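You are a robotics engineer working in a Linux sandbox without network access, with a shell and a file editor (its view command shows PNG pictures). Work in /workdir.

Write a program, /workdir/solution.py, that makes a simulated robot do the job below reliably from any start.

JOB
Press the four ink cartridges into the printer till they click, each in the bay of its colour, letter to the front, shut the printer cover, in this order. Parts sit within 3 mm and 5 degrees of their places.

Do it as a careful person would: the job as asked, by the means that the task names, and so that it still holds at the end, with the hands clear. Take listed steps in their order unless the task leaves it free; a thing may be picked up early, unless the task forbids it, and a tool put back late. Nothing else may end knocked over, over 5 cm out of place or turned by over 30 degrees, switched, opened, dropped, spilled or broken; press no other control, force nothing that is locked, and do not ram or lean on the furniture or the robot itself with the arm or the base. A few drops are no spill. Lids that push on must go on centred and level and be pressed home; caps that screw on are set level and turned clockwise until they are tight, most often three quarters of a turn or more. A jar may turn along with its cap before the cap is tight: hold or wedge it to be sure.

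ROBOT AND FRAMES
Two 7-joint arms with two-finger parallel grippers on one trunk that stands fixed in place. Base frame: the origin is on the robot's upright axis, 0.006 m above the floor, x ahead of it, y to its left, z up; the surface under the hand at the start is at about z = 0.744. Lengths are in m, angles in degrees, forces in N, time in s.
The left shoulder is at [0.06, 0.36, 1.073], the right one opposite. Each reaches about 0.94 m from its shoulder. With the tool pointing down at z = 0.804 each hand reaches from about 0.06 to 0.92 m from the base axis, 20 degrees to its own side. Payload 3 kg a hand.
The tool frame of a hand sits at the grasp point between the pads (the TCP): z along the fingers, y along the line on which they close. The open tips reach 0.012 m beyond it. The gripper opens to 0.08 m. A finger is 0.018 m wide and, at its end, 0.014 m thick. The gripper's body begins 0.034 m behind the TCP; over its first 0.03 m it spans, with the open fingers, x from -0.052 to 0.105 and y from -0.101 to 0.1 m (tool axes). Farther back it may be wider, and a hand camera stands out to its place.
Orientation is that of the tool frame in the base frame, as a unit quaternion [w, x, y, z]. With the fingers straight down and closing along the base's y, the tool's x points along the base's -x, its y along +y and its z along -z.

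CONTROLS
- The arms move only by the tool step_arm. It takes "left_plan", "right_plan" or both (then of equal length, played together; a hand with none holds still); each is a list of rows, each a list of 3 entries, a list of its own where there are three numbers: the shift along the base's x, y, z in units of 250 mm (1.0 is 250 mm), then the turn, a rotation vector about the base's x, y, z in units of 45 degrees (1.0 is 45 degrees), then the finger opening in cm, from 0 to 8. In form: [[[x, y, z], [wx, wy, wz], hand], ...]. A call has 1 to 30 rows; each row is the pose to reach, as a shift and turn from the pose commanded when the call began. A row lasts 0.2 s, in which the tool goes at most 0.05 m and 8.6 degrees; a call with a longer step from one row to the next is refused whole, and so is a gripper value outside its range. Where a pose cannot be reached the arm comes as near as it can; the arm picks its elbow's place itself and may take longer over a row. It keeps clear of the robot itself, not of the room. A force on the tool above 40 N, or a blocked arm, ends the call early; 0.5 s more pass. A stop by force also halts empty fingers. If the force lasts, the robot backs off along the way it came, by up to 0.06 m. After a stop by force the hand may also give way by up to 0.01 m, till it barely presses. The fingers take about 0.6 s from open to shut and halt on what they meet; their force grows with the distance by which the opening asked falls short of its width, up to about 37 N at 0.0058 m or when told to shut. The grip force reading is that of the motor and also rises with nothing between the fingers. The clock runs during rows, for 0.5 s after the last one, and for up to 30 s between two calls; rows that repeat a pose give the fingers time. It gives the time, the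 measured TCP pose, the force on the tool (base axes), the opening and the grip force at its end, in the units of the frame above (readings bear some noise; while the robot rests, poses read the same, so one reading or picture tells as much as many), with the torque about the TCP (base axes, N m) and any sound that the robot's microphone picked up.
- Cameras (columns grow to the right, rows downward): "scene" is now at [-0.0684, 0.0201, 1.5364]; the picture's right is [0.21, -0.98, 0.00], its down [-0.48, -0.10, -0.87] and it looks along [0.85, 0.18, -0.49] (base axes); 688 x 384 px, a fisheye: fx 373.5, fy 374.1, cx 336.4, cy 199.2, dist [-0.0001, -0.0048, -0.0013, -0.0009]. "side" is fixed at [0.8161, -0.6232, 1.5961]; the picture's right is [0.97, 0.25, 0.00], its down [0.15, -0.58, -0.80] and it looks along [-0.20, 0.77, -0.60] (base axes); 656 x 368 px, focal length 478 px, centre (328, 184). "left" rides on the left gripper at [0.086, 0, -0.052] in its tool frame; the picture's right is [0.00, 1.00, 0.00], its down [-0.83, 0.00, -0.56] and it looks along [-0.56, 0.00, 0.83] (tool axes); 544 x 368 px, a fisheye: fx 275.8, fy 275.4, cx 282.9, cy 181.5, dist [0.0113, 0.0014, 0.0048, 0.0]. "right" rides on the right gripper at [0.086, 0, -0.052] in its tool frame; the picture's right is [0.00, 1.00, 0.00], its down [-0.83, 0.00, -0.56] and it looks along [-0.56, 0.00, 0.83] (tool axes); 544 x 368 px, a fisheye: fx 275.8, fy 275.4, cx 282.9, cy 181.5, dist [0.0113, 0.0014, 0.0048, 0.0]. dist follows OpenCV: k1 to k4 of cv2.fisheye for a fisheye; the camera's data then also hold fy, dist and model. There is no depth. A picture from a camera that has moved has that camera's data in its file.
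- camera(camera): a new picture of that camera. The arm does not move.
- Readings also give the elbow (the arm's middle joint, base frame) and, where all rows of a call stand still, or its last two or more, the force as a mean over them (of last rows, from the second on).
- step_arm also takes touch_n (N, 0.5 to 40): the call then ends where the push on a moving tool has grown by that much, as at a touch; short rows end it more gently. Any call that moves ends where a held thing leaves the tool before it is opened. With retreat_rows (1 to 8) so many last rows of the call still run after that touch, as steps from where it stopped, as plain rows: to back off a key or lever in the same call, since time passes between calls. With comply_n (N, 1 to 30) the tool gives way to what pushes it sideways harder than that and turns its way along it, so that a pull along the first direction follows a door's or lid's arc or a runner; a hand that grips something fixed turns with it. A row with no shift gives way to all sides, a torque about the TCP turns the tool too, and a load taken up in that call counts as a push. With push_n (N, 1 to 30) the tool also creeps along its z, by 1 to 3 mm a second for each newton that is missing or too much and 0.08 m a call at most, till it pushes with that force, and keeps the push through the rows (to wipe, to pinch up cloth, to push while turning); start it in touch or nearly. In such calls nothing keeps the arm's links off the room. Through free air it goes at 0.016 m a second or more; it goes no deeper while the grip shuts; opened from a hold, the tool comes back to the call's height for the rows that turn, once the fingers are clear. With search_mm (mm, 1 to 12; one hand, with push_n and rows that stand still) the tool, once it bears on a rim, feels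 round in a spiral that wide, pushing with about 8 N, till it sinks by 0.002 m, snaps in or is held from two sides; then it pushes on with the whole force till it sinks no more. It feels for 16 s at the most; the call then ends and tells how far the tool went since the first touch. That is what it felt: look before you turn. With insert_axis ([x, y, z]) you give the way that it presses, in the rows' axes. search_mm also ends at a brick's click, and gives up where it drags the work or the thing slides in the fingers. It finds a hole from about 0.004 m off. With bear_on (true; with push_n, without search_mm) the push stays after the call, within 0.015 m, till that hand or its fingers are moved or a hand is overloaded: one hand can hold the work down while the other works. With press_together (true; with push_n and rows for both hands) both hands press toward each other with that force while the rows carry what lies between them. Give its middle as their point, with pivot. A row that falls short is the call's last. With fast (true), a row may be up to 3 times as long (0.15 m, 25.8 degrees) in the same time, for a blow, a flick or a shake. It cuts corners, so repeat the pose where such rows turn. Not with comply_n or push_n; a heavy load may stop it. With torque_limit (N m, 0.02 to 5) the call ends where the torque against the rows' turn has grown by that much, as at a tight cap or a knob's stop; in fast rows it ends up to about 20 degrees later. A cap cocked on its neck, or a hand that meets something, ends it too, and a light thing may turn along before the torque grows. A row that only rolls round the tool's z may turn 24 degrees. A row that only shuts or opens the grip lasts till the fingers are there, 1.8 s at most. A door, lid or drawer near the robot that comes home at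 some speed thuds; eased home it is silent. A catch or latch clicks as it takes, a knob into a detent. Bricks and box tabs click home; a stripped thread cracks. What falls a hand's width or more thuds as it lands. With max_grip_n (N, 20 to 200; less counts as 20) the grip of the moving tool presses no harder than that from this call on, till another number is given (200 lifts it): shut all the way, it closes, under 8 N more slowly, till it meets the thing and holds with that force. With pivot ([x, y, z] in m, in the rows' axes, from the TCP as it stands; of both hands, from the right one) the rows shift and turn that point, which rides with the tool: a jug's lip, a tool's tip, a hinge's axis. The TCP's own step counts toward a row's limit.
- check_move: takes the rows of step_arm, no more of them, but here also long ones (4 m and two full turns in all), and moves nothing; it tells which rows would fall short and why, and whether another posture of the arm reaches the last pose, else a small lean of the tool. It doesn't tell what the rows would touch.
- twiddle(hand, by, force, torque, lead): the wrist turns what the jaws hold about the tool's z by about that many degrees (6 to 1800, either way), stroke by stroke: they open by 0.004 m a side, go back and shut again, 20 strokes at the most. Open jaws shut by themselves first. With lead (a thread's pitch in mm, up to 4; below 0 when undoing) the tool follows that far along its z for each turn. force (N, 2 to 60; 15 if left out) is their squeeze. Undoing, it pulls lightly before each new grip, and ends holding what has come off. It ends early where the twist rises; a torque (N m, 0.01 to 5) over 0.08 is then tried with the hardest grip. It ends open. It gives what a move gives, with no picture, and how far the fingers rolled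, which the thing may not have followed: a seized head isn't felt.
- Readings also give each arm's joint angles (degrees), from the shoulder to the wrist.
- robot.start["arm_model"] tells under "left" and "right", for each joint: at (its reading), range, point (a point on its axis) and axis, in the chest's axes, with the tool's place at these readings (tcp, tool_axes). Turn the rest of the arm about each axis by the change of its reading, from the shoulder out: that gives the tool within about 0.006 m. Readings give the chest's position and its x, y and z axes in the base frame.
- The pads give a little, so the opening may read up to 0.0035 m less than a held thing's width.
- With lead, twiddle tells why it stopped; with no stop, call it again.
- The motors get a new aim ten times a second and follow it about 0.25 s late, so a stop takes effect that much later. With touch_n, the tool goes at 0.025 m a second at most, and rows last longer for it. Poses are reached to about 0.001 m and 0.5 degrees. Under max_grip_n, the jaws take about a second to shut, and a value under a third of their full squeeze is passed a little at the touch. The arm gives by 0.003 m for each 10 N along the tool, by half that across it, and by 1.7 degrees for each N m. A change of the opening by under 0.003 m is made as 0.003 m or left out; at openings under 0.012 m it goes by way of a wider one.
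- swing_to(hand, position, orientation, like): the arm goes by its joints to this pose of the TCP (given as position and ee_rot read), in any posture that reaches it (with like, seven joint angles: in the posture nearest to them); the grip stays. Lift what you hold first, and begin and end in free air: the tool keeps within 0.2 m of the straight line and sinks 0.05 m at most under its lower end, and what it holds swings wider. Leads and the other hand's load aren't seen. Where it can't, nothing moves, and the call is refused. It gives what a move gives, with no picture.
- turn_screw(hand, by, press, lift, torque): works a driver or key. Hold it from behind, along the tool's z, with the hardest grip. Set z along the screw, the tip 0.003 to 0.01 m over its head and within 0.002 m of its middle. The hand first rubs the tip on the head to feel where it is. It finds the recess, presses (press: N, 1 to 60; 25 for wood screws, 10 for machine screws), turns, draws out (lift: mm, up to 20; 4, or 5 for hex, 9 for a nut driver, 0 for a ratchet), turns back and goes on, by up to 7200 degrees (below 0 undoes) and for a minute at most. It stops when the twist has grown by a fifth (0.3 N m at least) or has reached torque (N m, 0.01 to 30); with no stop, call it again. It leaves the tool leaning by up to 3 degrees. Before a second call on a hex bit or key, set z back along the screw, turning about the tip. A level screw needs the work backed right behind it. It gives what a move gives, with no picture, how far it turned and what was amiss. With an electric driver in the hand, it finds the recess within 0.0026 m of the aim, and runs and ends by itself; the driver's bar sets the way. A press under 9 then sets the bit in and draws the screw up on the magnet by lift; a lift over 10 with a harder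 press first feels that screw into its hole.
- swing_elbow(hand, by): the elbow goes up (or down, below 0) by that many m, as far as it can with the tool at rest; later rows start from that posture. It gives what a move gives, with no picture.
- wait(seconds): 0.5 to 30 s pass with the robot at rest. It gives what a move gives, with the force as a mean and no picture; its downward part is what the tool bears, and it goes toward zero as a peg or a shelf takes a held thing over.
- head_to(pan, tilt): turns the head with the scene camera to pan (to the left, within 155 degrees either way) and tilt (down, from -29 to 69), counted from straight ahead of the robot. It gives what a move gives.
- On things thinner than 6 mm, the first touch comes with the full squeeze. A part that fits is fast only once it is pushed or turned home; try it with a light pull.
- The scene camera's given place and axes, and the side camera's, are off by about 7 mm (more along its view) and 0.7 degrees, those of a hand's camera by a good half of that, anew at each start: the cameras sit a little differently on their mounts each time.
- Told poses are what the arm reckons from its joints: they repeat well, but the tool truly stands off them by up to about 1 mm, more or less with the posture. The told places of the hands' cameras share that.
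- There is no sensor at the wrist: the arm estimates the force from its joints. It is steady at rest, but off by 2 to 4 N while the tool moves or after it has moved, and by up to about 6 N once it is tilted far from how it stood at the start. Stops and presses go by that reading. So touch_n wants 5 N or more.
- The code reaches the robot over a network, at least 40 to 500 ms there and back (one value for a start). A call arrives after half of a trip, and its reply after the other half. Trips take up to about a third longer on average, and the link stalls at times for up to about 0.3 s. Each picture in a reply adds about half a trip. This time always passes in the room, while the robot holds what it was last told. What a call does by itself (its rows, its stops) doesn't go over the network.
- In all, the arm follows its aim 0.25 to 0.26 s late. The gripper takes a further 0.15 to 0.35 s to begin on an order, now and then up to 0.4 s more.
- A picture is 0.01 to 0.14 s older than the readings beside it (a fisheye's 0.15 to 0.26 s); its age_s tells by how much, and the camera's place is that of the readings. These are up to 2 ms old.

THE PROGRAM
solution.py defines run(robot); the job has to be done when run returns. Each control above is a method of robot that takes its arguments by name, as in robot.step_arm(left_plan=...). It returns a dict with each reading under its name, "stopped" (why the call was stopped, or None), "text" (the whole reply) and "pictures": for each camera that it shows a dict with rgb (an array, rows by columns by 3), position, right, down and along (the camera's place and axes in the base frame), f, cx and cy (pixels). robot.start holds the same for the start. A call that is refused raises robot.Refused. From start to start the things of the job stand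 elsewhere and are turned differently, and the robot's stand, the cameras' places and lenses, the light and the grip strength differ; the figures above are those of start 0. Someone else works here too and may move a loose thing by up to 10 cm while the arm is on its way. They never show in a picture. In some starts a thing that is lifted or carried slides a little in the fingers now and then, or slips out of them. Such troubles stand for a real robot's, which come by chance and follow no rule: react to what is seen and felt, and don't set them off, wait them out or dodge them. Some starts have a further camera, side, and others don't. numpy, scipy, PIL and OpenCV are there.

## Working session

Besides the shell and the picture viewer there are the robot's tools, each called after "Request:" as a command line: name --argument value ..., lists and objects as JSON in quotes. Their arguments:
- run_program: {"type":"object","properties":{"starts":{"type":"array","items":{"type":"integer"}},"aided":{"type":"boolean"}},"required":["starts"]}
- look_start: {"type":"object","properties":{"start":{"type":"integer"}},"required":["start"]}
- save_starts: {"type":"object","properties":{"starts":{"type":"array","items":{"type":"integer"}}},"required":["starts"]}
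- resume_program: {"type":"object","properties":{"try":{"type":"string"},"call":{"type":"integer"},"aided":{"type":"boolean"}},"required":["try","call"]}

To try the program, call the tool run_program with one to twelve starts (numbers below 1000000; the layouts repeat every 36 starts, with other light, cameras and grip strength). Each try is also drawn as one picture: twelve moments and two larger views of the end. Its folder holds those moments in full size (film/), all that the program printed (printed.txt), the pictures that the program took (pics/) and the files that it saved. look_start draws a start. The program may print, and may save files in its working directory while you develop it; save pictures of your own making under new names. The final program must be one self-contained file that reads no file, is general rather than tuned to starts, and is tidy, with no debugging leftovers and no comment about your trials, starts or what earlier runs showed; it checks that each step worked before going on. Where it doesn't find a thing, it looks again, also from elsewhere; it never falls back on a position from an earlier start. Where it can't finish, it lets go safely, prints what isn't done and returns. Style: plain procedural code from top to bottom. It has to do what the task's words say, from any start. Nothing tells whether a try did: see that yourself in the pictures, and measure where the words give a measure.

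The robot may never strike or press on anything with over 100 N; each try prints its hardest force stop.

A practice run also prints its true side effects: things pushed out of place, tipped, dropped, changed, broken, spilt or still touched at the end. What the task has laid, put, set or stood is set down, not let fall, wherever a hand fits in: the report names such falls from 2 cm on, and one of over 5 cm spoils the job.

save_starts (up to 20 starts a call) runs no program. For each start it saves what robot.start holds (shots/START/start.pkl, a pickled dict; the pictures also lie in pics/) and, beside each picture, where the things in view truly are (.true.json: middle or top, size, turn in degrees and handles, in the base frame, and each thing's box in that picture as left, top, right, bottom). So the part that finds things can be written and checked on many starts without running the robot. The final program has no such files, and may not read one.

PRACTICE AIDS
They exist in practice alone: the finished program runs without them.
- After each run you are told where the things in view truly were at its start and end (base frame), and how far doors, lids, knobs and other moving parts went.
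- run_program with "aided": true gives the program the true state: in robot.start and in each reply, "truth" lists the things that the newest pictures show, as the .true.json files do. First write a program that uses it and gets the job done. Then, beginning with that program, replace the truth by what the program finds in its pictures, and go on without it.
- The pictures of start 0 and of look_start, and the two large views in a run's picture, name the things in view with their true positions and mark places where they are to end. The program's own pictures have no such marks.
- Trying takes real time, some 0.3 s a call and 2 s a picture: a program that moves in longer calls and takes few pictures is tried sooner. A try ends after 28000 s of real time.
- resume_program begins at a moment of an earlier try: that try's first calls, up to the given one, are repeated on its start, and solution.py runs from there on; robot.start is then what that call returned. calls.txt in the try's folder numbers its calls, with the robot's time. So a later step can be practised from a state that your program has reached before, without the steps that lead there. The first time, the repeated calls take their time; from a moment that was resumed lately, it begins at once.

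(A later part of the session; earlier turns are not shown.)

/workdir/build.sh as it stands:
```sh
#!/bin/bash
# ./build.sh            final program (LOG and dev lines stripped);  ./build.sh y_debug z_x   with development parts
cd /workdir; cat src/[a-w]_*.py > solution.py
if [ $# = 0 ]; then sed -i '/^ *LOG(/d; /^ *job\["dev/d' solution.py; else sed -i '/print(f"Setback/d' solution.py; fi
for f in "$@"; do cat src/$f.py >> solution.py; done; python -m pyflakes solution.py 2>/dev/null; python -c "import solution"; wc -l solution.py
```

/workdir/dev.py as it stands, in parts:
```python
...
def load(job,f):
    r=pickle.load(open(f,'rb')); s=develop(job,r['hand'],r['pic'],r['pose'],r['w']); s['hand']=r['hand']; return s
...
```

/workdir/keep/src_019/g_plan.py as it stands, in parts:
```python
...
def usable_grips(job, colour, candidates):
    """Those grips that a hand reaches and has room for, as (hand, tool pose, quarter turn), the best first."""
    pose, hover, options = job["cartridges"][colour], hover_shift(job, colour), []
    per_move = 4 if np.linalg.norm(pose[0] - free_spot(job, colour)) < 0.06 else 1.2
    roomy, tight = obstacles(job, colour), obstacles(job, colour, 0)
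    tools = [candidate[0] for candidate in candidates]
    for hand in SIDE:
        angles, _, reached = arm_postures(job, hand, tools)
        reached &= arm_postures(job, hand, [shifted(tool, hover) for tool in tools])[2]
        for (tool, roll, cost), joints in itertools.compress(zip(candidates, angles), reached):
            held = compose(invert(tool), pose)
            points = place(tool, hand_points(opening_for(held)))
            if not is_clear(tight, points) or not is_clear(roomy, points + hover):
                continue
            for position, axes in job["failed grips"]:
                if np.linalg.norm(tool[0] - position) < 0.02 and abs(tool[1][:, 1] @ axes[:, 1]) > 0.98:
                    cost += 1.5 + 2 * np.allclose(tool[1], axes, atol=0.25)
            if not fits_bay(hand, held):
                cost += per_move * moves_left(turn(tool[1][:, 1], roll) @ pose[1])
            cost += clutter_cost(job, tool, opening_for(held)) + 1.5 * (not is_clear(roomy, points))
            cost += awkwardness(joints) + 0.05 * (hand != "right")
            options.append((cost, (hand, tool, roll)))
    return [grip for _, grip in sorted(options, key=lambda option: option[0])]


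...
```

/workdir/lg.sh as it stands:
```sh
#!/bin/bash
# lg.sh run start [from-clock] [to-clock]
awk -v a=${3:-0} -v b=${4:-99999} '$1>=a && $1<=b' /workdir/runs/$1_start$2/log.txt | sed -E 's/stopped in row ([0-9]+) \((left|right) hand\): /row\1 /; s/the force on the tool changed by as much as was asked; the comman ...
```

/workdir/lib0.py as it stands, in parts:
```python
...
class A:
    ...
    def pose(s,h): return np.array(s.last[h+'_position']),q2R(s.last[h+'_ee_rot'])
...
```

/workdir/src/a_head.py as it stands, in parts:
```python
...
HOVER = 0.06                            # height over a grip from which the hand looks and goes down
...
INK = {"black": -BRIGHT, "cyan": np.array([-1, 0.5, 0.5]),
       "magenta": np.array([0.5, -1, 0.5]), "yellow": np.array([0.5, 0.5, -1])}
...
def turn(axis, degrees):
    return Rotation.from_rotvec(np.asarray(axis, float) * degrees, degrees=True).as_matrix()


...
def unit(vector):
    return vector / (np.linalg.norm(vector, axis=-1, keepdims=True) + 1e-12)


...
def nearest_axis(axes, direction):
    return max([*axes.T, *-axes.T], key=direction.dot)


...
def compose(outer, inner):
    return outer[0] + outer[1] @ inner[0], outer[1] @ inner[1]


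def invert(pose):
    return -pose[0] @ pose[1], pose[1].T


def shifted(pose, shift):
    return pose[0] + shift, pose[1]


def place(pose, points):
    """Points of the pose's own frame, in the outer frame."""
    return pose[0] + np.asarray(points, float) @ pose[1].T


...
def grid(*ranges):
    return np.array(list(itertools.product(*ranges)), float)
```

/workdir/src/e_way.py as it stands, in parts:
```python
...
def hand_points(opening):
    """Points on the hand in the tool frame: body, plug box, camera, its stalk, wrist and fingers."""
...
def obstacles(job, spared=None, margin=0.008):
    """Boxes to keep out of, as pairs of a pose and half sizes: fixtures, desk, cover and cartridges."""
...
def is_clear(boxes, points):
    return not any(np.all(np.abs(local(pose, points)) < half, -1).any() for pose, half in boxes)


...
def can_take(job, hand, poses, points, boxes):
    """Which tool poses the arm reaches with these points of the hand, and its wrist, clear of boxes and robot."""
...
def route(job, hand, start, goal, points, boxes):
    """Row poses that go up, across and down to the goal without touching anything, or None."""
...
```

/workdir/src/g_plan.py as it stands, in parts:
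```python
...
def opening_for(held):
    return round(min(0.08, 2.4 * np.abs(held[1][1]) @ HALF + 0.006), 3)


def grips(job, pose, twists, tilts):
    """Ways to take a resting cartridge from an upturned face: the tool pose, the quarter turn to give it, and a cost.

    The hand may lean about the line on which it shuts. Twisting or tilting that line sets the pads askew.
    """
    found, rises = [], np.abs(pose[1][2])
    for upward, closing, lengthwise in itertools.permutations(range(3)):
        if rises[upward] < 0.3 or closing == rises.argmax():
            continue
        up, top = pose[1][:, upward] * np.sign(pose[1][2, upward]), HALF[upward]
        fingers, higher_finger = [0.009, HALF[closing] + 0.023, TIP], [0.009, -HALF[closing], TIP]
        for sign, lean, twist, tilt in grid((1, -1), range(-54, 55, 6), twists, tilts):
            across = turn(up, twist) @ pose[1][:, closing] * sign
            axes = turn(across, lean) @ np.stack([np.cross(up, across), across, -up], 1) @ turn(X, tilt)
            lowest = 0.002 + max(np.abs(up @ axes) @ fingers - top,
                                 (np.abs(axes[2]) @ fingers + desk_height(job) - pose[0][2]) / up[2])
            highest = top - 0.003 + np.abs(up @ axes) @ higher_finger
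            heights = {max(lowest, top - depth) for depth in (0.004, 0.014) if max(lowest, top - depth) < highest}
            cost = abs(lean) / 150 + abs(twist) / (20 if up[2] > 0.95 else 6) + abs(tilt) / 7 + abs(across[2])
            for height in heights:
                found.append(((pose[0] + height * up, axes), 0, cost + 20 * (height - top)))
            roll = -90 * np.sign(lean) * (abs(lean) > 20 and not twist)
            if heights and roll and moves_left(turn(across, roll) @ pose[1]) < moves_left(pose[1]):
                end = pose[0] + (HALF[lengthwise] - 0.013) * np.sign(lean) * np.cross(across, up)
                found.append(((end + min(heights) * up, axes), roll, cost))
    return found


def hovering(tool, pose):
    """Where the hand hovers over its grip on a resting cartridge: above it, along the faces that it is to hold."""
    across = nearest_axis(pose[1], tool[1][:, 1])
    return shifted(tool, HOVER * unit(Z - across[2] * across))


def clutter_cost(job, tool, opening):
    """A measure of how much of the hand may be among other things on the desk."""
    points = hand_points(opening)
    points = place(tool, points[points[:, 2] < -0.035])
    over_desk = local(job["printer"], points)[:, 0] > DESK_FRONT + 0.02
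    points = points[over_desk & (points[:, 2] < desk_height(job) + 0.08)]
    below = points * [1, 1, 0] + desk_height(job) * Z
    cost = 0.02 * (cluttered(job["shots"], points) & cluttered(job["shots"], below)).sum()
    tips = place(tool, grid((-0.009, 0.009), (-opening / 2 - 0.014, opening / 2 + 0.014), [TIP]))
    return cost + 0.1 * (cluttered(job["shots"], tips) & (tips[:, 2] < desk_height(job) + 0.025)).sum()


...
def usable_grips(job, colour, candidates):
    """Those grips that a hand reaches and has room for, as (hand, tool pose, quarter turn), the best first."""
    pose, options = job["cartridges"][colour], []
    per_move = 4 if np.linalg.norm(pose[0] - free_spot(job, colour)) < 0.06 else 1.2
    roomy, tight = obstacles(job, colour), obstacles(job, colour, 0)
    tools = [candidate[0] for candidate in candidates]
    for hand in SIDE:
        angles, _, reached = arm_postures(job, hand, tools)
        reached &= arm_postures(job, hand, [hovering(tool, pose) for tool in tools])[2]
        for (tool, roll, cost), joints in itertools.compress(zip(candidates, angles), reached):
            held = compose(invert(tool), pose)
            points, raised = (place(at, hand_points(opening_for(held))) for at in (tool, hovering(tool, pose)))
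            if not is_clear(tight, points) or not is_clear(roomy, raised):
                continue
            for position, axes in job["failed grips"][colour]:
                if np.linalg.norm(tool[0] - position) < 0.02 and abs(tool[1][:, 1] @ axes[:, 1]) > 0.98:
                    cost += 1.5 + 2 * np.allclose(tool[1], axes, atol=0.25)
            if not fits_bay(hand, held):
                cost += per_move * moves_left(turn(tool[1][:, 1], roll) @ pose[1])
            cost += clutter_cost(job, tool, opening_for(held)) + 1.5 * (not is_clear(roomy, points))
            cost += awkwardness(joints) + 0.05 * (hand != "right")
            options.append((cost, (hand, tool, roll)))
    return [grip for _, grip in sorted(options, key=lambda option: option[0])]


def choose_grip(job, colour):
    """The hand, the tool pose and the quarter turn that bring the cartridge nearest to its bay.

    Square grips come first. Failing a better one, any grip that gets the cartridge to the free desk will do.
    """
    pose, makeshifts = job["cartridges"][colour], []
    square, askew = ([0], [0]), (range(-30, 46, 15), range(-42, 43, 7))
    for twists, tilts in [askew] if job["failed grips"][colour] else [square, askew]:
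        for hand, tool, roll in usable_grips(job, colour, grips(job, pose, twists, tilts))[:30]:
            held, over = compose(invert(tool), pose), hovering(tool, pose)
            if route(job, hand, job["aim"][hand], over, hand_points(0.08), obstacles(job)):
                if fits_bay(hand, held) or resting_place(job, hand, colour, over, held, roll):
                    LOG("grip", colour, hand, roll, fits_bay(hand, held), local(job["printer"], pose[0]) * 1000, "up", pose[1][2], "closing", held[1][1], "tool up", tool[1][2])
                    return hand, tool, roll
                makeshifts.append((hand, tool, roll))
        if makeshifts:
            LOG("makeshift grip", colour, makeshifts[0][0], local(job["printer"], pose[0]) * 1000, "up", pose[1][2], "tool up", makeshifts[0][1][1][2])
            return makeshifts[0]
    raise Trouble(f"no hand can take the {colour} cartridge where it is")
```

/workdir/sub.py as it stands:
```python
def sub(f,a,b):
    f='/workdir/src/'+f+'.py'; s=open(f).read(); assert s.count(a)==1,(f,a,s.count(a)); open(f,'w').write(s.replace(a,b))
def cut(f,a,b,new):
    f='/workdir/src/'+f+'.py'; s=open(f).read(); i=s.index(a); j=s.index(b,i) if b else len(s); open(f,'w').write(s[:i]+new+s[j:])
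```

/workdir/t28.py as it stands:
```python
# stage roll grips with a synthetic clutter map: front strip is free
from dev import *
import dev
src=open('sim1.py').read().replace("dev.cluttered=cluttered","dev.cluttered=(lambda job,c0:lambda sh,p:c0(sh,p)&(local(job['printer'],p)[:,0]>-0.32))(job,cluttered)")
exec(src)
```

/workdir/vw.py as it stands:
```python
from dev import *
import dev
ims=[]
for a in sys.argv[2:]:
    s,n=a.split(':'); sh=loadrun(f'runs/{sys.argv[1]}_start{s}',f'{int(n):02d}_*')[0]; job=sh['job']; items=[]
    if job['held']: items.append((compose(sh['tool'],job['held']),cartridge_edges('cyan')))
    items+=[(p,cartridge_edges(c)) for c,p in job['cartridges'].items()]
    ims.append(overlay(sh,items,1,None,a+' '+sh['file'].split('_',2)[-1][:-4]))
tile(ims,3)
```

```bash
cd /workdir && python - <<'E'
from sub import *
sub('g_plan','''            axes = turn(across, lean) @ np.stack([np.cross(up, across), across, -up], 1) @ turn(X, tilt)
''','''            axes = np.stack([np.cross(up, across), across, -up], 1) @ turn(X, tilt) @ turn(Y, lean)
''')
E
python - <<'E'
from dev import *
job=pickle.load(open('v/job12345.pkl','rb')); job['failed grips']={k:[] for k in INK}; p=job['cartridges']['cyan']
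import cProfile,pstats
pr=cProfile.Profile(); pr.enable()
t0=time.time(); h,t,r=choose_grip(job,'cyan'); print(h,r,t[1][2],compose(invert(t),p),time.time()-t0)
pr.disable(); pstats.Stats(pr).sort_stats('cumtime').print_stats(10)
E
for k in slot flat wall; do (OMP_NUM_THREADS=1 python t52.py 0 $k > v/o0.txt & OMP_NUM_THREADS=1 python t52.py 1 $k > v/o1.txt; wait); grep -h 'NONE\|none' v/o0.txt v/o1.txt; [ $k = slot ] && grep -h 'askew [1-9]' v/o0.txt v/o1.txt; done
```

```text
slot none 0 of 36
33 | [-124.  233. -101.] r askew 0 0s | [ -93.  225. -101.] NONE 22s
35 | [-183.  235. -101.] r askew 0 0s | [-151.  235. -101.] NONE 30s
slot none 2 of 34
2 | [-124.  225. -101.] r askew 7 17s | [ -94.  236. -101.] l askew 0 0s
4 | [ -83.  261. -101.] r askew 0 0s | [ -51.  262. -101.] l askew 14 17s
8 | [ -89.  231. -101.] l askew 0 2s | [ -57.  235. -101.] l askew 38 17s
10 | [ -99.  248. -101.] r askew 0 0s | [ -72.  231. -101.] l askew 28 21s
18 | [-104.  232. -101.] r askew 0 1s | [ -72.  227. -101.] l askew 21 13s
26 | [-136.  229. -101.] r askew 0 1s | [-106.  240. -101.] l askew 14 15s
34 | [-100.  242. -101.] l askew 28 17s | [ -71.  257. -101.] l askew 14 15s
5 | [-148.  225. -101.] l askew 0 0s | [-116.  226. -101.] r askew 7 15s
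7 | [-173.  225. -101.] r askew 0 2s | [-141.  226. -101.] l askew 14 17s
9 | [-123.  227. -101.] r askew 0 0s | [ -91.  225. -101.] l askew 7 15s
11 | [-124.  248. -101.] r askew 0 0s | [ -97.  232. -101.] r askew 15 19s
13 | [-131.  217. -101.] r askew 0 0s | [ -99.  218. -101.] l askew 31 15s
15 | [ -96.  256. -101.] r askew 0 0s | [ -64.  258. -101.] l askew 21 15s
17 | [ -64.  258. -101.] r askew 14 17s | [ -35.  272. -101.] l askew 0 0s
19 | [-125.  236. -101.] l askew 21 18s | [ -99.  255. -101.] l askew 0 0s
23 | [-131.  261. -101.] l askew 0 0s | [-100.  269. -101.] l askew 21 16s
25 | [ -15.  229. -101.] l askew 35 13s | [  13.  244. -101.] l askew 7 13s
31 | [-168.  271. -101.] r askew 0 0s | [-136.  274. -101.] l askew 21 17s
16 | [ -28.  229. -131.] r askew 0 0s | [ -21.  203. -131.] NONE 2s
22 | [ -10.  215. -131.] NONE 1s | [ -63.  232. -131.] l askew 15 2s
flat none 2 of 36
27 | [ -19.  224. -131.] l askew 17 2s | [ -39.  206. -131.] NONE 2s
flat none 1 of 36
22 | [ -29.  201. -121.] NONE 3s | [-133.  201. -120.] l askew 0 0s
wall none 1 of 36
23 | [ -19.  206. -119.] NONE 4s | [ -74.  195. -115.] l askew 0 0s
31 | [ -11.  202. -122.] NONE 2s | [ -16.  198. -111.] NONE 9s
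wall none 3 of 36Traceback (most recent call last):
  File "<stdin>", line 5, in <module>
  File "/workdir/src/g_plan.py", line 145, in choose_grip
    raise Trouble(f"no hand can take the {colour} cartridge where it is")
dev.Trouble: no hand can take the cyan cartridge where it is
```

```bash
cd /workdir && python - <<'E'
from sub import *
sub('g_plan','def grips(job, pose, twists, tilts):','def grips(job, pose, skews):')
sub('g_plan','The hand may lean about the line on which it shuts. Twisting or tilting that line sets the pads askew.','The hand may lean about the line on which it shuts. The skews are pairs of a twist and a tilt of that line.')
sub('g_plan','for sign, lean, twist, tilt in grid((1, -1), range(-54, 55, 6), twists, tilts):','for sign, lean, (twist, tilt) in itertools.product((1, -1), range(-54, 55, 6), skews):')
sub('g_plan','''    square, askew = ([0], [0]), (range(-30, 46, 15), range(-42, 43, 7))
    for twists, tilts in [askew] if job["failed grips"][colour] else [square, askew]:
        for hand, tool, roll in usable_grips(job, colour, grips(job, pose, twists, tilts))[:30]:
''','''    askew = grid((-30, -15, -7, 0, 7, 15, 30, 45), range(-42, 43, 7))
    askew = askew[np.abs(askew).sum(1) <= 45]
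    for skews in [askew] if job["failed grips"][colour] else [[(0, 0)], askew]:
        for hand, tool, roll in usable_grips(job, colour, grips(job, pose, skews))[:30]:
''')
E
cat > t50.py <<'E'
from dev import *
import dev
job=pickle.load(open('v/job12345.pkl','rb')); c='cyan'; pose=job['cartridges'][c]; job['failed grips']={k:[] for k in INK}
askew = grid((-30, -15, -7, 0, 7, 15, 30, 45), range(-42, 43, 7)); askew = askew[np.abs(askew).sum(1) <= 45]
t0=time.time(); C=grips(job,pose,askew); print(len(C),time.time()-t0); G=usable_grips(job,c,C); print(len(G),round(time.time()-t0,1))
for hand,tool,roll in G[:70]:
    held, over = compose(invert(tool), pose), hovering(tool,pose); t0=time.time()
    r=bool(route(job, hand, job["aim"][hand], over, hand_points(0.08), obstacles(job)))
    print('  ',hand,roll,tool[1][2],held[1][1],r,can_take(job,hand,[shifted(over,h*Z) for h in (0,0.02,0.04,0.06,0.08)],hand_points(0.08),obstacles(job))[0].astype(int),round(time.time()-t0,1))
E
OMP_NUM_THREADS=1 python t50.py
```

```text
14408 0.5116560459136963
109 11.1
   right 0 [ 0.74  0.4  -0.54] [0.57 0.82 0.  ] False [0 0 1 1 1] 0.3
   right 0 [ 0.8   0.4  -0.46] [0.57 0.82 0.  ] False [0 0 1 1 1] 0.3
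   right 0 [ 0.89  0.33 -0.32] [0.47 0.88 0.  ] False [0 0 1 1 1] 0.3
   right 0 [ 0.84  0.4  -0.37] [0.57 0.82 0.  ] False [0 0 1 1 1] 0.3
   right 0 [ 0.86  0.25 -0.45] [0.36 0.93 0.  ] False [0 0 1 1 1] 0.3
   right 0 [ 0.85  0.25 -0.46] [ 0.47  0.88 -0.11] False [0 0 1 1 1] 0.3
   right 0 [ 0.92  0.33 -0.23] [0.47 0.88 0.  ] False [0 0 1 1 1] 0.3
   right 0 [ 0.8   0.33 -0.5 ] [0.47 0.88 0.  ] False [0 0 1 1 1] 0.3
   right 0 [ 0.99 -0.1  -0.13] [ 0.12  0.96 -0.26] False [0 0 0 1 1] 0.3
   right 0 [ 0.74  0.46 -0.49] [0.67 0.74 0.  ] False [0 1 1 1 1] 0.3
   right 0 [ 0.87  0.4  -0.28] [0.57 0.82 0.  ] False [0 0 1 1 1] 0.3
   right 0 [ 0.9   0.25 -0.37] [ 0.47  0.88 -0.11] False [0 0 1 1 1] 0.3
   right 0 [ 0.69  0.46 -0.56] [0.67 0.74 0.  ] False [0 1 1 1 1] 0.3
   right 0 [ 0.8   0.17 -0.57] [ 0.36  0.93 -0.11] False [0 0 1 1 1] 0.3
   right 0 [ 0.8   0.32 -0.51] [ 0.57  0.81 -0.1 ] False [0 0 1 1 1] 0.3
   right 0 [ 0.74  0.32 -0.59] [ 0.57  0.81 -0.1 ] False [0 0 1 1 1] 0.3
   right 0 [ 0.8   0.32 -0.51] [ 0.57  0.81 -0.1 ] False [0 0 1 1 1] 0.3
   right 0 [ 0.85  0.33 -0.42] [0.47 0.88 0.  ] False [0 0 1 1 1] 0.3
   right 0 [ 0.97  0.17 -0.19] [ 0.36  0.93 -0.11] False [0 0 1 1 1] 0.3
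   right 0 [ 0.85  0.33 -0.42] [0.47 0.88 0.  ] False [0 0 1 1 1] 0.3
   right 0 [ 0.74  0.25 -0.63] [ 0.47  0.88 -0.11] False [0 0 1 1 1] 0.3
   right 0 [-0.62 -0.4  -0.68] [-0.57 -0.82 -0.  ] False [0 1 1 1 1] 0.3
   right 0 [-0.67 -0.25 -0.7 ] [-0.47 -0.88  0.11] False [0 0 1 1 1] 0.3
   right 0 [-0.68 -0.4  -0.61] [-0.57 -0.82 -0.  ] False [0 0 1 1 1] 0.3
   right 0 [ 0.74  0.4  -0.54] [0.57 0.82 0.  ] False [0 0 1 1 1] 0.3
   right 0 [ 0.94 -0.01 -0.34] [ 0.24  0.94 -0.25] False [0 0 0 1 1] 0.3
   right 0 [ 0.67  0.25 -0.7 ] [ 0.47  0.88 -0.11] False [0 0 1 1 1] 0.3
   right 0 [ 0.93  0.25 -0.27] [ 0.47  0.88 -0.11] False [0 0 1 1 1] 0.3
   right 0 [ 0.68  0.4  -0.61] [0.57 0.82 0.  ] False [0 0 1 1 1] 0.3
   right 0 [ 0.85  0.32 -0.42] [ 0.57  0.81 -0.1 ] False [0 0 1 1 1] 0.3
   right 0 [ 0.62  0.4  -0.68] [0.57 0.82 0.  ] False [0 1 1 1 1] 0.3
   right 0 [ 0.93  0.25 -0.26] [0.36 0.93 0.  ] False [0 0 1 1 1] 0.3
   right 0 [ 0.86  0.17 -0.48] [ 0.36  0.93 -0.11] False [0 0 1 1 1] 0.3
   right 0 [ 0.85  0.32 -0.42] [ 0.57  0.81 -0.1 ] False [0 0 1 1 1] 0.3
   right 0 [ 0.97 -0.01 -0.24] [ 0.24  0.94 -0.25] False [0 0 0 1 1] 0.3
   right 0 [ 0.8   0.4  -0.46] [0.57 0.82 0.  ] False [0 0 1 1 1] 0.3
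   right 0 [ 0.8   0.25 -0.54] [ 0.47  0.88 -0.11] False [0 0 1 1 1] 0.3
   right 0 [ 0.89  0.32 -0.33] [ 0.57  0.81 -0.1 ] False [0 0 1 1 1] 0.3
   right 0 [ 0.89  0.33 -0.32] [0.47 0.88 0.  ] False [0 0 1 1 1] 0.3
   right 0 [ 0.97  0.09 -0.21] [ 0.24  0.96 -0.12] False [0 0 1 1 1] 0.3
   right 0 [ 0.99 -0.01 -0.13] [ 0.24  0.94 -0.25] False [0 0 0 1 1] 0.3
   right 0 [ 0.91  0.17 -0.39] [ 0.36  0.93 -0.11] False [0 0 1 1 1] 0.3
   right 0 [ 0.89  0.32 -0.33] [ 0.57  0.81 -0.1 ] False [0 0 1 1 1] 0.3
   left 0 [-0.48 -0.46 -0.75] [-0.67 -0.74 -0.  ] False [0 1 1 1 1] 0.2
   right 0 [-0.48 -0.46 -0.75] [-0.67 -0.74 -0.  ] False [0 1 1 1 1] 0.4
   right 0 [ 0.92  0.32 -0.24] [ 0.57  0.81 -0.1 ] False [0 0 1 1 1] 0.3
   right 0 [ 0.9   0.16 -0.42] [ 0.47  0.85 -0.23] False [0 0 1 1 1] 0.3
   right 0 [ 0.85  0.25 -0.46] [ 0.47  0.88 -0.11] False [0 0 1 1 1] 0.3
   right 0 [-0.6  -0.32 -0.73] [-0.57 -0.81  0.1 ] False [0 0 1 1 1] 0.4
   right 0 [ 0.97  0.07 -0.23] [ 0.36  0.9  -0.24] False [0 0 0 1 1] 0.3
   right 0 [-0.56 -0.46 -0.69] [-0.67 -0.74 -0.  ] False [0 1 1 1 1] 0.4
   right 0 [-0.56 -0.46 -0.69] [-0.67 -0.74 -0.  ] False [0 1 1 1 1] 0.4
   right 0 [ 0.94  0.17 -0.29] [ 0.36  0.93 -0.11] False [0 0 1 1 1] 0.3
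   right 0 [-0.6  -0.32 -0.73] [-0.57 -0.81  0.1 ] False [0 0 1 1 1] 0.4
   right 0 [ 0.79  0.41 -0.46] [0.47 0.88 0.11] False [0 0 1 1 1] 0.3
   right 0 [ 0.48  0.46 -0.75] [0.67 0.74 0.  ] False [0 1 1 1 1] 0.3
   right 0 [-0.63 -0.46 -0.63] [-0.67 -0.74 -0.  ] False [0 1 1 1 1] 0.4
   left 0 [-0.56 -0.46 -0.69] [-0.67 -0.74 -0.  ] False [0 1 1 1 1] 0.2
   right 0 [-0.63 -0.46 -0.63] [-0.67 -0.74 -0.  ] False [0 1 1 1 1] 0.3
   right 0 [-0.67 -0.32 -0.66] [-0.57 -0.81  0.1 ] False [0 0 1 1 1] 0.3
   right 0 [ 0.93  0.16 -0.32] [ 0.47  0.85 -0.23] False [0 0 1 1 1] 0.3
   right 0 [ 0.6   0.32 -0.73] [ 0.57  0.81 -0.1 ] False [0 0 1 1 1] 0.3
   right 0 [ 0.56  0.46 -0.69] [0.67 0.74 0.  ] False [0 1 1 1 1] 0.4
   left 0 [-0.56 -0.46 -0.69] [-0.67 -0.74 -0.  ] False [0 1 1 1 1] 0.3
   right 0 [-0.57 -0.16 -0.81] [-0.47 -0.85  0.23] False [0 0 1 1 1] 0.4
   right 0 [ 0.99  0.07 -0.13] [ 0.36  0.9  -0.24] False [0 0 1 1 1] 0.3
   right 0 [ 0.68  0.47 -0.56] [0.57 0.81 0.1 ] False [0 0 1 1 1] 0.4
   right 0 [ 0.9  -0.01 -0.43] [ 0.24  0.94 -0.25] False [0 0 0 1 1] 0.4
   right 0 [-0.65 -0.16 -0.75] [-0.47 -0.85  0.23] False [0 0 1 1 1] 0.4
   right 0 [ 0.6   0.32 -0.73] [ 0.57  0.81 -0.1 ] False [0 0 1 1 1] 0.3
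```

```bash
cd /workdir && python - <<'E'
from sub import *
sub('g_plan','''            lowest = 0.002 + max(np.abs(up @ axes)''','''            if axes[2, 2] > -0.5:
                continue
            lowest = 0.002 + max(np.abs(up @ axes)''')
sub('g_plan','''            points, raised = (place(at, hand_points(opening_for(held))) for at in (tool, hovering(tool, pose)))
            if not is_clear(tight, points) or not is_clear(roomy, raised):
''','''            points = place(tool, hand_points(opening_for(held)))
            if not is_clear(tight, points) or not is_clear(roomy, place(hovering(tool, pose), hand_points(0.08))):
''')
E
sed -i 's/G\[:70\]/G[:12]/' t50.py; OMP_NUM_THREADS=1 python t50.py
for k in slot flat wall; do (OMP_NUM_THREADS=1 python t52.py 0 $k > v/o0.txt & OMP_NUM_THREADS=1 python t52.py 1 $k > v/o1.txt; wait); grep -h 'NONE\|none' v/o0.txt v/o1.txt; [ $k = slot ] && grep -h 'askew [1-9]' v/o0.txt v/o1.txt; done
```

```text
8948 0.4496123790740967
0 7.4
slot none 0 of 36
slot none 0 of 34
2 | [-124.  225. -101.] r askew 7 10s | [ -94.  236. -101.] l askew 0 0s
4 | [ -83.  261. -101.] r askew 0 0s | [ -51.  262. -101.] l askew 14 9s
8 | [ -89.  231. -101.] l askew 0 1s | [ -57.  235. -101.] l askew 42 7s
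10 | [ -99.  248. -101.] r askew 0 0s | [ -72.  231. -101.] l askew 28 13s
18 | [-104.  232. -101.] r askew 0 1s | [ -72.  227. -101.] l askew 21 7s
26 | [-136.  229. -101.] r askew 0 1s | [-106.  240. -101.] l askew 14 8s
34 | [-100.  242. -101.] l askew 28 11s | [ -71.  257. -101.] l askew 14 9s
5 | [-148.  225. -101.] l askew 0 0s | [-116.  226. -101.] r askew 7 9s
7 | [-173.  225. -101.] r askew 0 2s | [-141.  226. -101.] l askew 14 8s
9 | [-123.  227. -101.] r askew 0 0s | [ -91.  225. -101.] l askew 7 8s
11 | [-124.  248. -101.] r askew 0 0s | [ -97.  232. -101.] r askew 15 12s
13 | [-131.  217. -101.] r askew 0 0s | [ -99.  218. -101.] l askew 29 7s
15 | [ -96.  256. -101.] r askew 0 0s | [ -64.  258. -101.] l askew 21 8s
17 | [ -64.  258. -101.] r askew 14 11s | [ -35.  272. -101.] l askew 0 0s
19 | [-125.  236. -101.] l askew 21 10s | [ -99.  255. -101.] l askew 0 0s
23 | [-131.  261. -101.] l askew 0 0s | [-100.  269. -101.] l askew 21 8s
25 | [ -15.  229. -101.] l askew 35 8s | [  13.  244. -101.] l askew 7 8s
31 | [-168.  271. -101.] r askew 0 0s | [-136.  274. -101.] l askew 21 10s
33 | [-124.  233. -101.] r askew 0 0s | [ -93.  225. -101.] r askew 42 8s
35 | [-183.  235. -101.] r askew 0 0s | [-151.  235. -101.] l askew 14 9s
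16 | [ -28.  229. -131.] r askew 0 0s | [ -21.  203. -131.] NONE 2s
22 | [ -10.  215. -131.] NONE 2s | [ -63.  232. -131.] l askew 7 2s
flat none 2 of 36
27 | [ -19.  224. -131.] l askew 17 2s | [ -39.  206. -131.] NONE 2s
flat none 1 of 36
22 | [ -29.  201. -121.] NONE 2s | [-133.  201. -120.] l askew 0 1s
wall none 1 of 36
31 | [ -11.  202. -122.] NONE 2s | [ -16.  198. -111.] NONE 7s
wall none 2 of 36
```

```bash
cd /workdir && python - <<'E'
from sub import *
cut('g_plan','def hovering(','def clutter_cost','''def hovering(tool, pose):
    """Where the hand hovers over its grip on a resting cartridge: up along its faces, or along the pads if steeper."""
    across = min(nearest_axis(pose[1], tool[1][:, 1]), tool[1][:, 1], key=lambda axis: abs(axis[2]))
    return shifted(tool, HOVER * unit(Z - across[2] * across))


''')
E
OMP_NUM_THREADS=1 python t50.py
for k in slot; do (OMP_NUM_THREADS=1 python t52.py 0 $k > v/o0.txt & OMP_NUM_THREADS=1 python t52.py 1 $k > v/o1.txt; wait); grep -h 'NONE\|none' v/o0.txt v/o1.txt; done;  ./build.sh y_debug z_resume
```

```text
8948 0.4373795986175537
66 8.1
   left 0 [-0.51 -0.12 -0.85] [-0.82  0.    0.57] True [1 1 1 1 1] 0.0
   left 0 [-0.6  -0.12 -0.79] [-0.82 -0.    0.57] True [1 1 1 1 1] 0.0
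   left 0 [ 0.68  0.12 -0.73] [ 0.82 -0.   -0.57] True [1 1 1 1 1] 0.0
   left 0 [-0.68 -0.12 -0.73] [-0.82  0.    0.57] True [1 1 1 1 1] 0.0
   left 0 [ 0.75  0.12 -0.65] [ 0.82  0.   -0.57] True [1 1 1 1 1] 0.0
   left 0 [ 0.68  0.12 -0.73] [ 0.82 -0.   -0.57] True [1 1 1 1 1] 0.0
   left 0 [-0.68 -0.12 -0.73] [-0.82  0.    0.57] True [1 1 1 1 1] 0.0
   left 0 [ 0.75  0.12 -0.65] [ 0.82  0.   -0.57] True [1 1 1 1 1] 0.0
   left 0 [ 0.81  0.12 -0.57] [ 0.82 -0.   -0.57] True [1 1 1 1 1] 0.0
   left 0 [ 0.74  0.24 -0.62] [ 0.88  0.11 -0.47] True [1 1 1 1 1] 0.0
   left 0 [-0.75 -0.12 -0.65] [-0.82 -0.    0.57] True [1 1 1 1 1] 0.0
   left 0 [-0.51  0.   -0.86] [-0.74  0.    0.67] True [1 1 1 1 1] 0.0
slot none 0 of 36
slot none 0 of 34
1401 solution.py
```

Request:
resume_program --try "023_start12345" --call 339

```text
start 12345: the program ran to its end; ended at 958 s after 85 calls; force stops 0; side effects: none; picture: runs/025_start12345/film.png
truly, at the start (base frame, m): ink cartridge middle [0.688, -0.034, 0.786], turned 67.0 degrees; ink cartridge middle [0.66, -0.1, 0.786], turned 67.0 degrees; ink cartridge middle [0.677, -0.069, 0.786], turned -113.0 degrees; ink cartridge middle [0.706, -0.002, 0.786], turned -113.0 degrees; printer cover middle [0.757, -0.349, 0.964], turned to 114.1 degrees (shut 0.0, open 125.0)
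truly, at the end (base frame, m): ink cartridge middle [0.655, -0.343, 0.853], turned -100.0 degrees; ink cartridge middle [0.651, -0.369, 0.853], turned -100.0 degrees; ink cartridge middle [0.647, -0.395, 0.853], turned -100.0 degrees; ink cartridge middle [0.642, -0.42, 0.853], turned -100.0 degrees; printer cover middle [0.651, -0.331, 0.89], turned to -0.0 degrees (shut 0.0, open 125.0); inkjet printer middle [0.698, -0.339, 0.82], turned -100.0 degrees
truly, parts that move: printer cover turns from 0 (shut) to 125 (open) degrees: 114.1 at the start, -0 to 114.7 on the way, -0 at the end; end desk cable flap turns from 0 (shut) to 95 (open) degrees: -0 at the start, -0 to -0 on the way, -0 at the end
Done.
```

```bash
cd /workdir && ./lg.sh 025 12345 | cut -c1-170 | grep -v 'off bay\|press\|! None'; python vw.py 025 12345:7 12345:8 12345:9
```

```text
806 #6 found cyan ([-92, 224, -101], [0.67, 0.01, 0.75], 0.69)
806 #6 grip cyan left 0 False [ -91.7 223.8 -100.7] up [0.7 0. 0.7] closing [-0.8 -0. 0.6] tool up [-0.5 -0.1 -0.9]
827 #7 hover cyan [-0.6 1.1 0. ] [ 0.2 -0.1 2.1] 0.75
834 #7 shut 0.1 0.0459 35.0 [-0.9, 0.5, 4.8]
846 #8 held cyan [-1.7 -0.2 6.6] [ 0.6 8. -0.4] 0.85
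850 #9 held cyan [-0.1 0. 0.2] [ 0.2 0.9 -0.2] 0.83
854 #9 set 0.002 0.4 [0.7, -0.1, 2.3]
858 #9 set 0.006 4.4 [0.1, 0.5, 11.2]
862 #9 grip cyan right 0 True [-320. 280. -111.] up [ 0. -0. 1.] closing [ 0. 1. -0.] tool up [-0. -0. -1.]
876 #10 hover cyan [-0.4 -0.5 0. ] [-0. 0. 4.8] 0.98
885 #10 shut 0.3 0.0152 34.8 [1.5, -0.5, 0.7]
894 #11 held cyan [0.7 0.2 0.9] [-0.4 0.4 0.2] 0.91
900 #12 held cyan [-0.2 0.1 0.2] [-0.1 0.1 0. ] 0.84
905 #13 held cyan [ 1.5 -0. -0.8] [-0. 0.3 -0. ] 0.76
925 #14 cover 115.5 136 182
944 #14 pulled 0 [-0.2, -0.3, 0.6]
```

View /workdir/v/a.png

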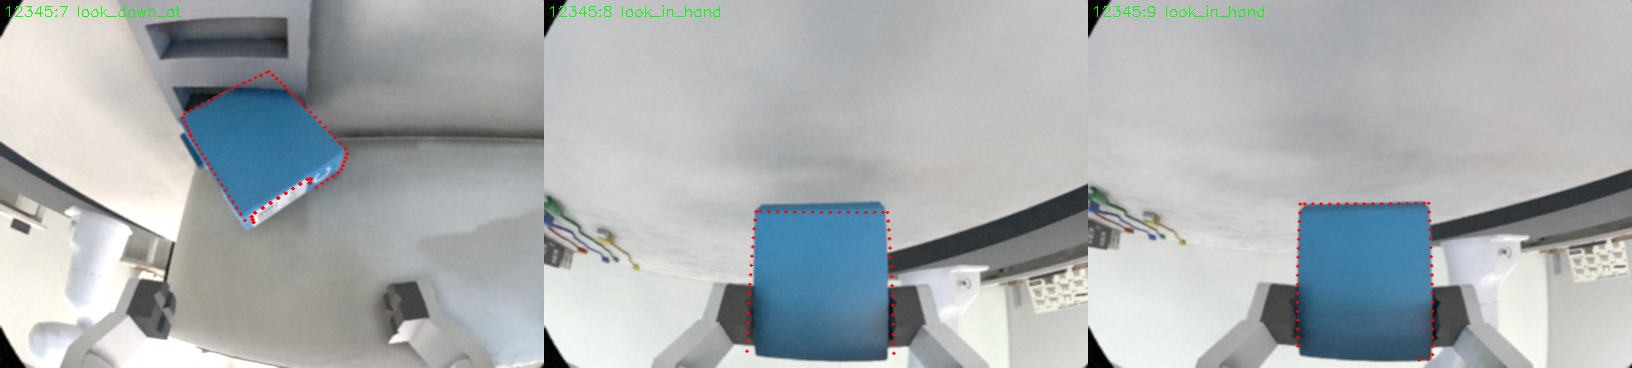

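```bash
cd /workdir && (OMP_NUM_THREADS=1 python t28.py 4 21 22 27 13 14 5 > v/o0.txt & OMP_NUM_THREADS=1 python t28.py 7 16 34 10 9 18 32 > v/o1.txt; wait); cat v/o0.txt v/o1.txt; ./build.sh y_debug
```

```text
4 | y Ry-12 | b Ry+0 | m Ry+0 | c Lx+0d Ry+0 3
21 | y Ry+0 | b Ry+0 | c Lx+0d Ry+0 | m Ly-48d Ry+0 13
22 | y Ly+0d Ry-0 | b Lx-0d Ry-0 | m Ry-12 | c Ry+12 4
27 | b Lx-0d Ry+0 | y Ry-0 | m Ry-0 | c Ry-0d Ry+0 4
13 | y Ry-12 | m Lx-0d Ry-0 | c Lx-30(0.5) Ry-0 | b Rx+48r Ry+0 5
14 | b Ry+12 | m Lx-0d Ry+0 | c Lx-12d(0.1) Ry-0 | y Rz-6d Rx-24rd Ry-0 8
5 | b Ry-0 | m Lx+0d Ry+0 | c Lx-18d(0.2) Ry+0 | y Rz+12d(0.2) Rx-24rd(0.4) Ry-0 6
7 | b Ry+0 | m Lx-0d Ry+0 | c Lx-18d(0.2) Ry-0 | y Lz-12d(0.4) Rx+48rd Ry-0 5
16 | y Ry+0 | m Ry-0 | c Ry+12 | b Rz+12d(0.2) Rx+48rd Ry+0 6
34 | b Ry+0 | m Lx-0d Ry+0 | c Lx-6d Ry+0 | y Lx+0d(0.2) Lx+48rd Ry-0 6
10 | y Lx+6d Ry-0 | b Lx+6d Ry+0 | m Lx-0d Ry-0 | c Lx+24(0.1) Ry-0 5
9 | y Ry+0 | m Lx-0d Ry+0 | c Lx-18d(0.2) Ry-0 | b Rx-24rd(0.4) Ry+0 5
18 | y Lx+0d Ry-0 | m Lx+0d Ry+0 | c Lx-18d(0.3) Ry+0 | b Rx-0d(0.1) Lx+48rd Ry+0 6
32 | y Ry+0 | b Ry+0 | m Ry+0 | c Lx+0d Ry+0 3
1393 solution.py
```

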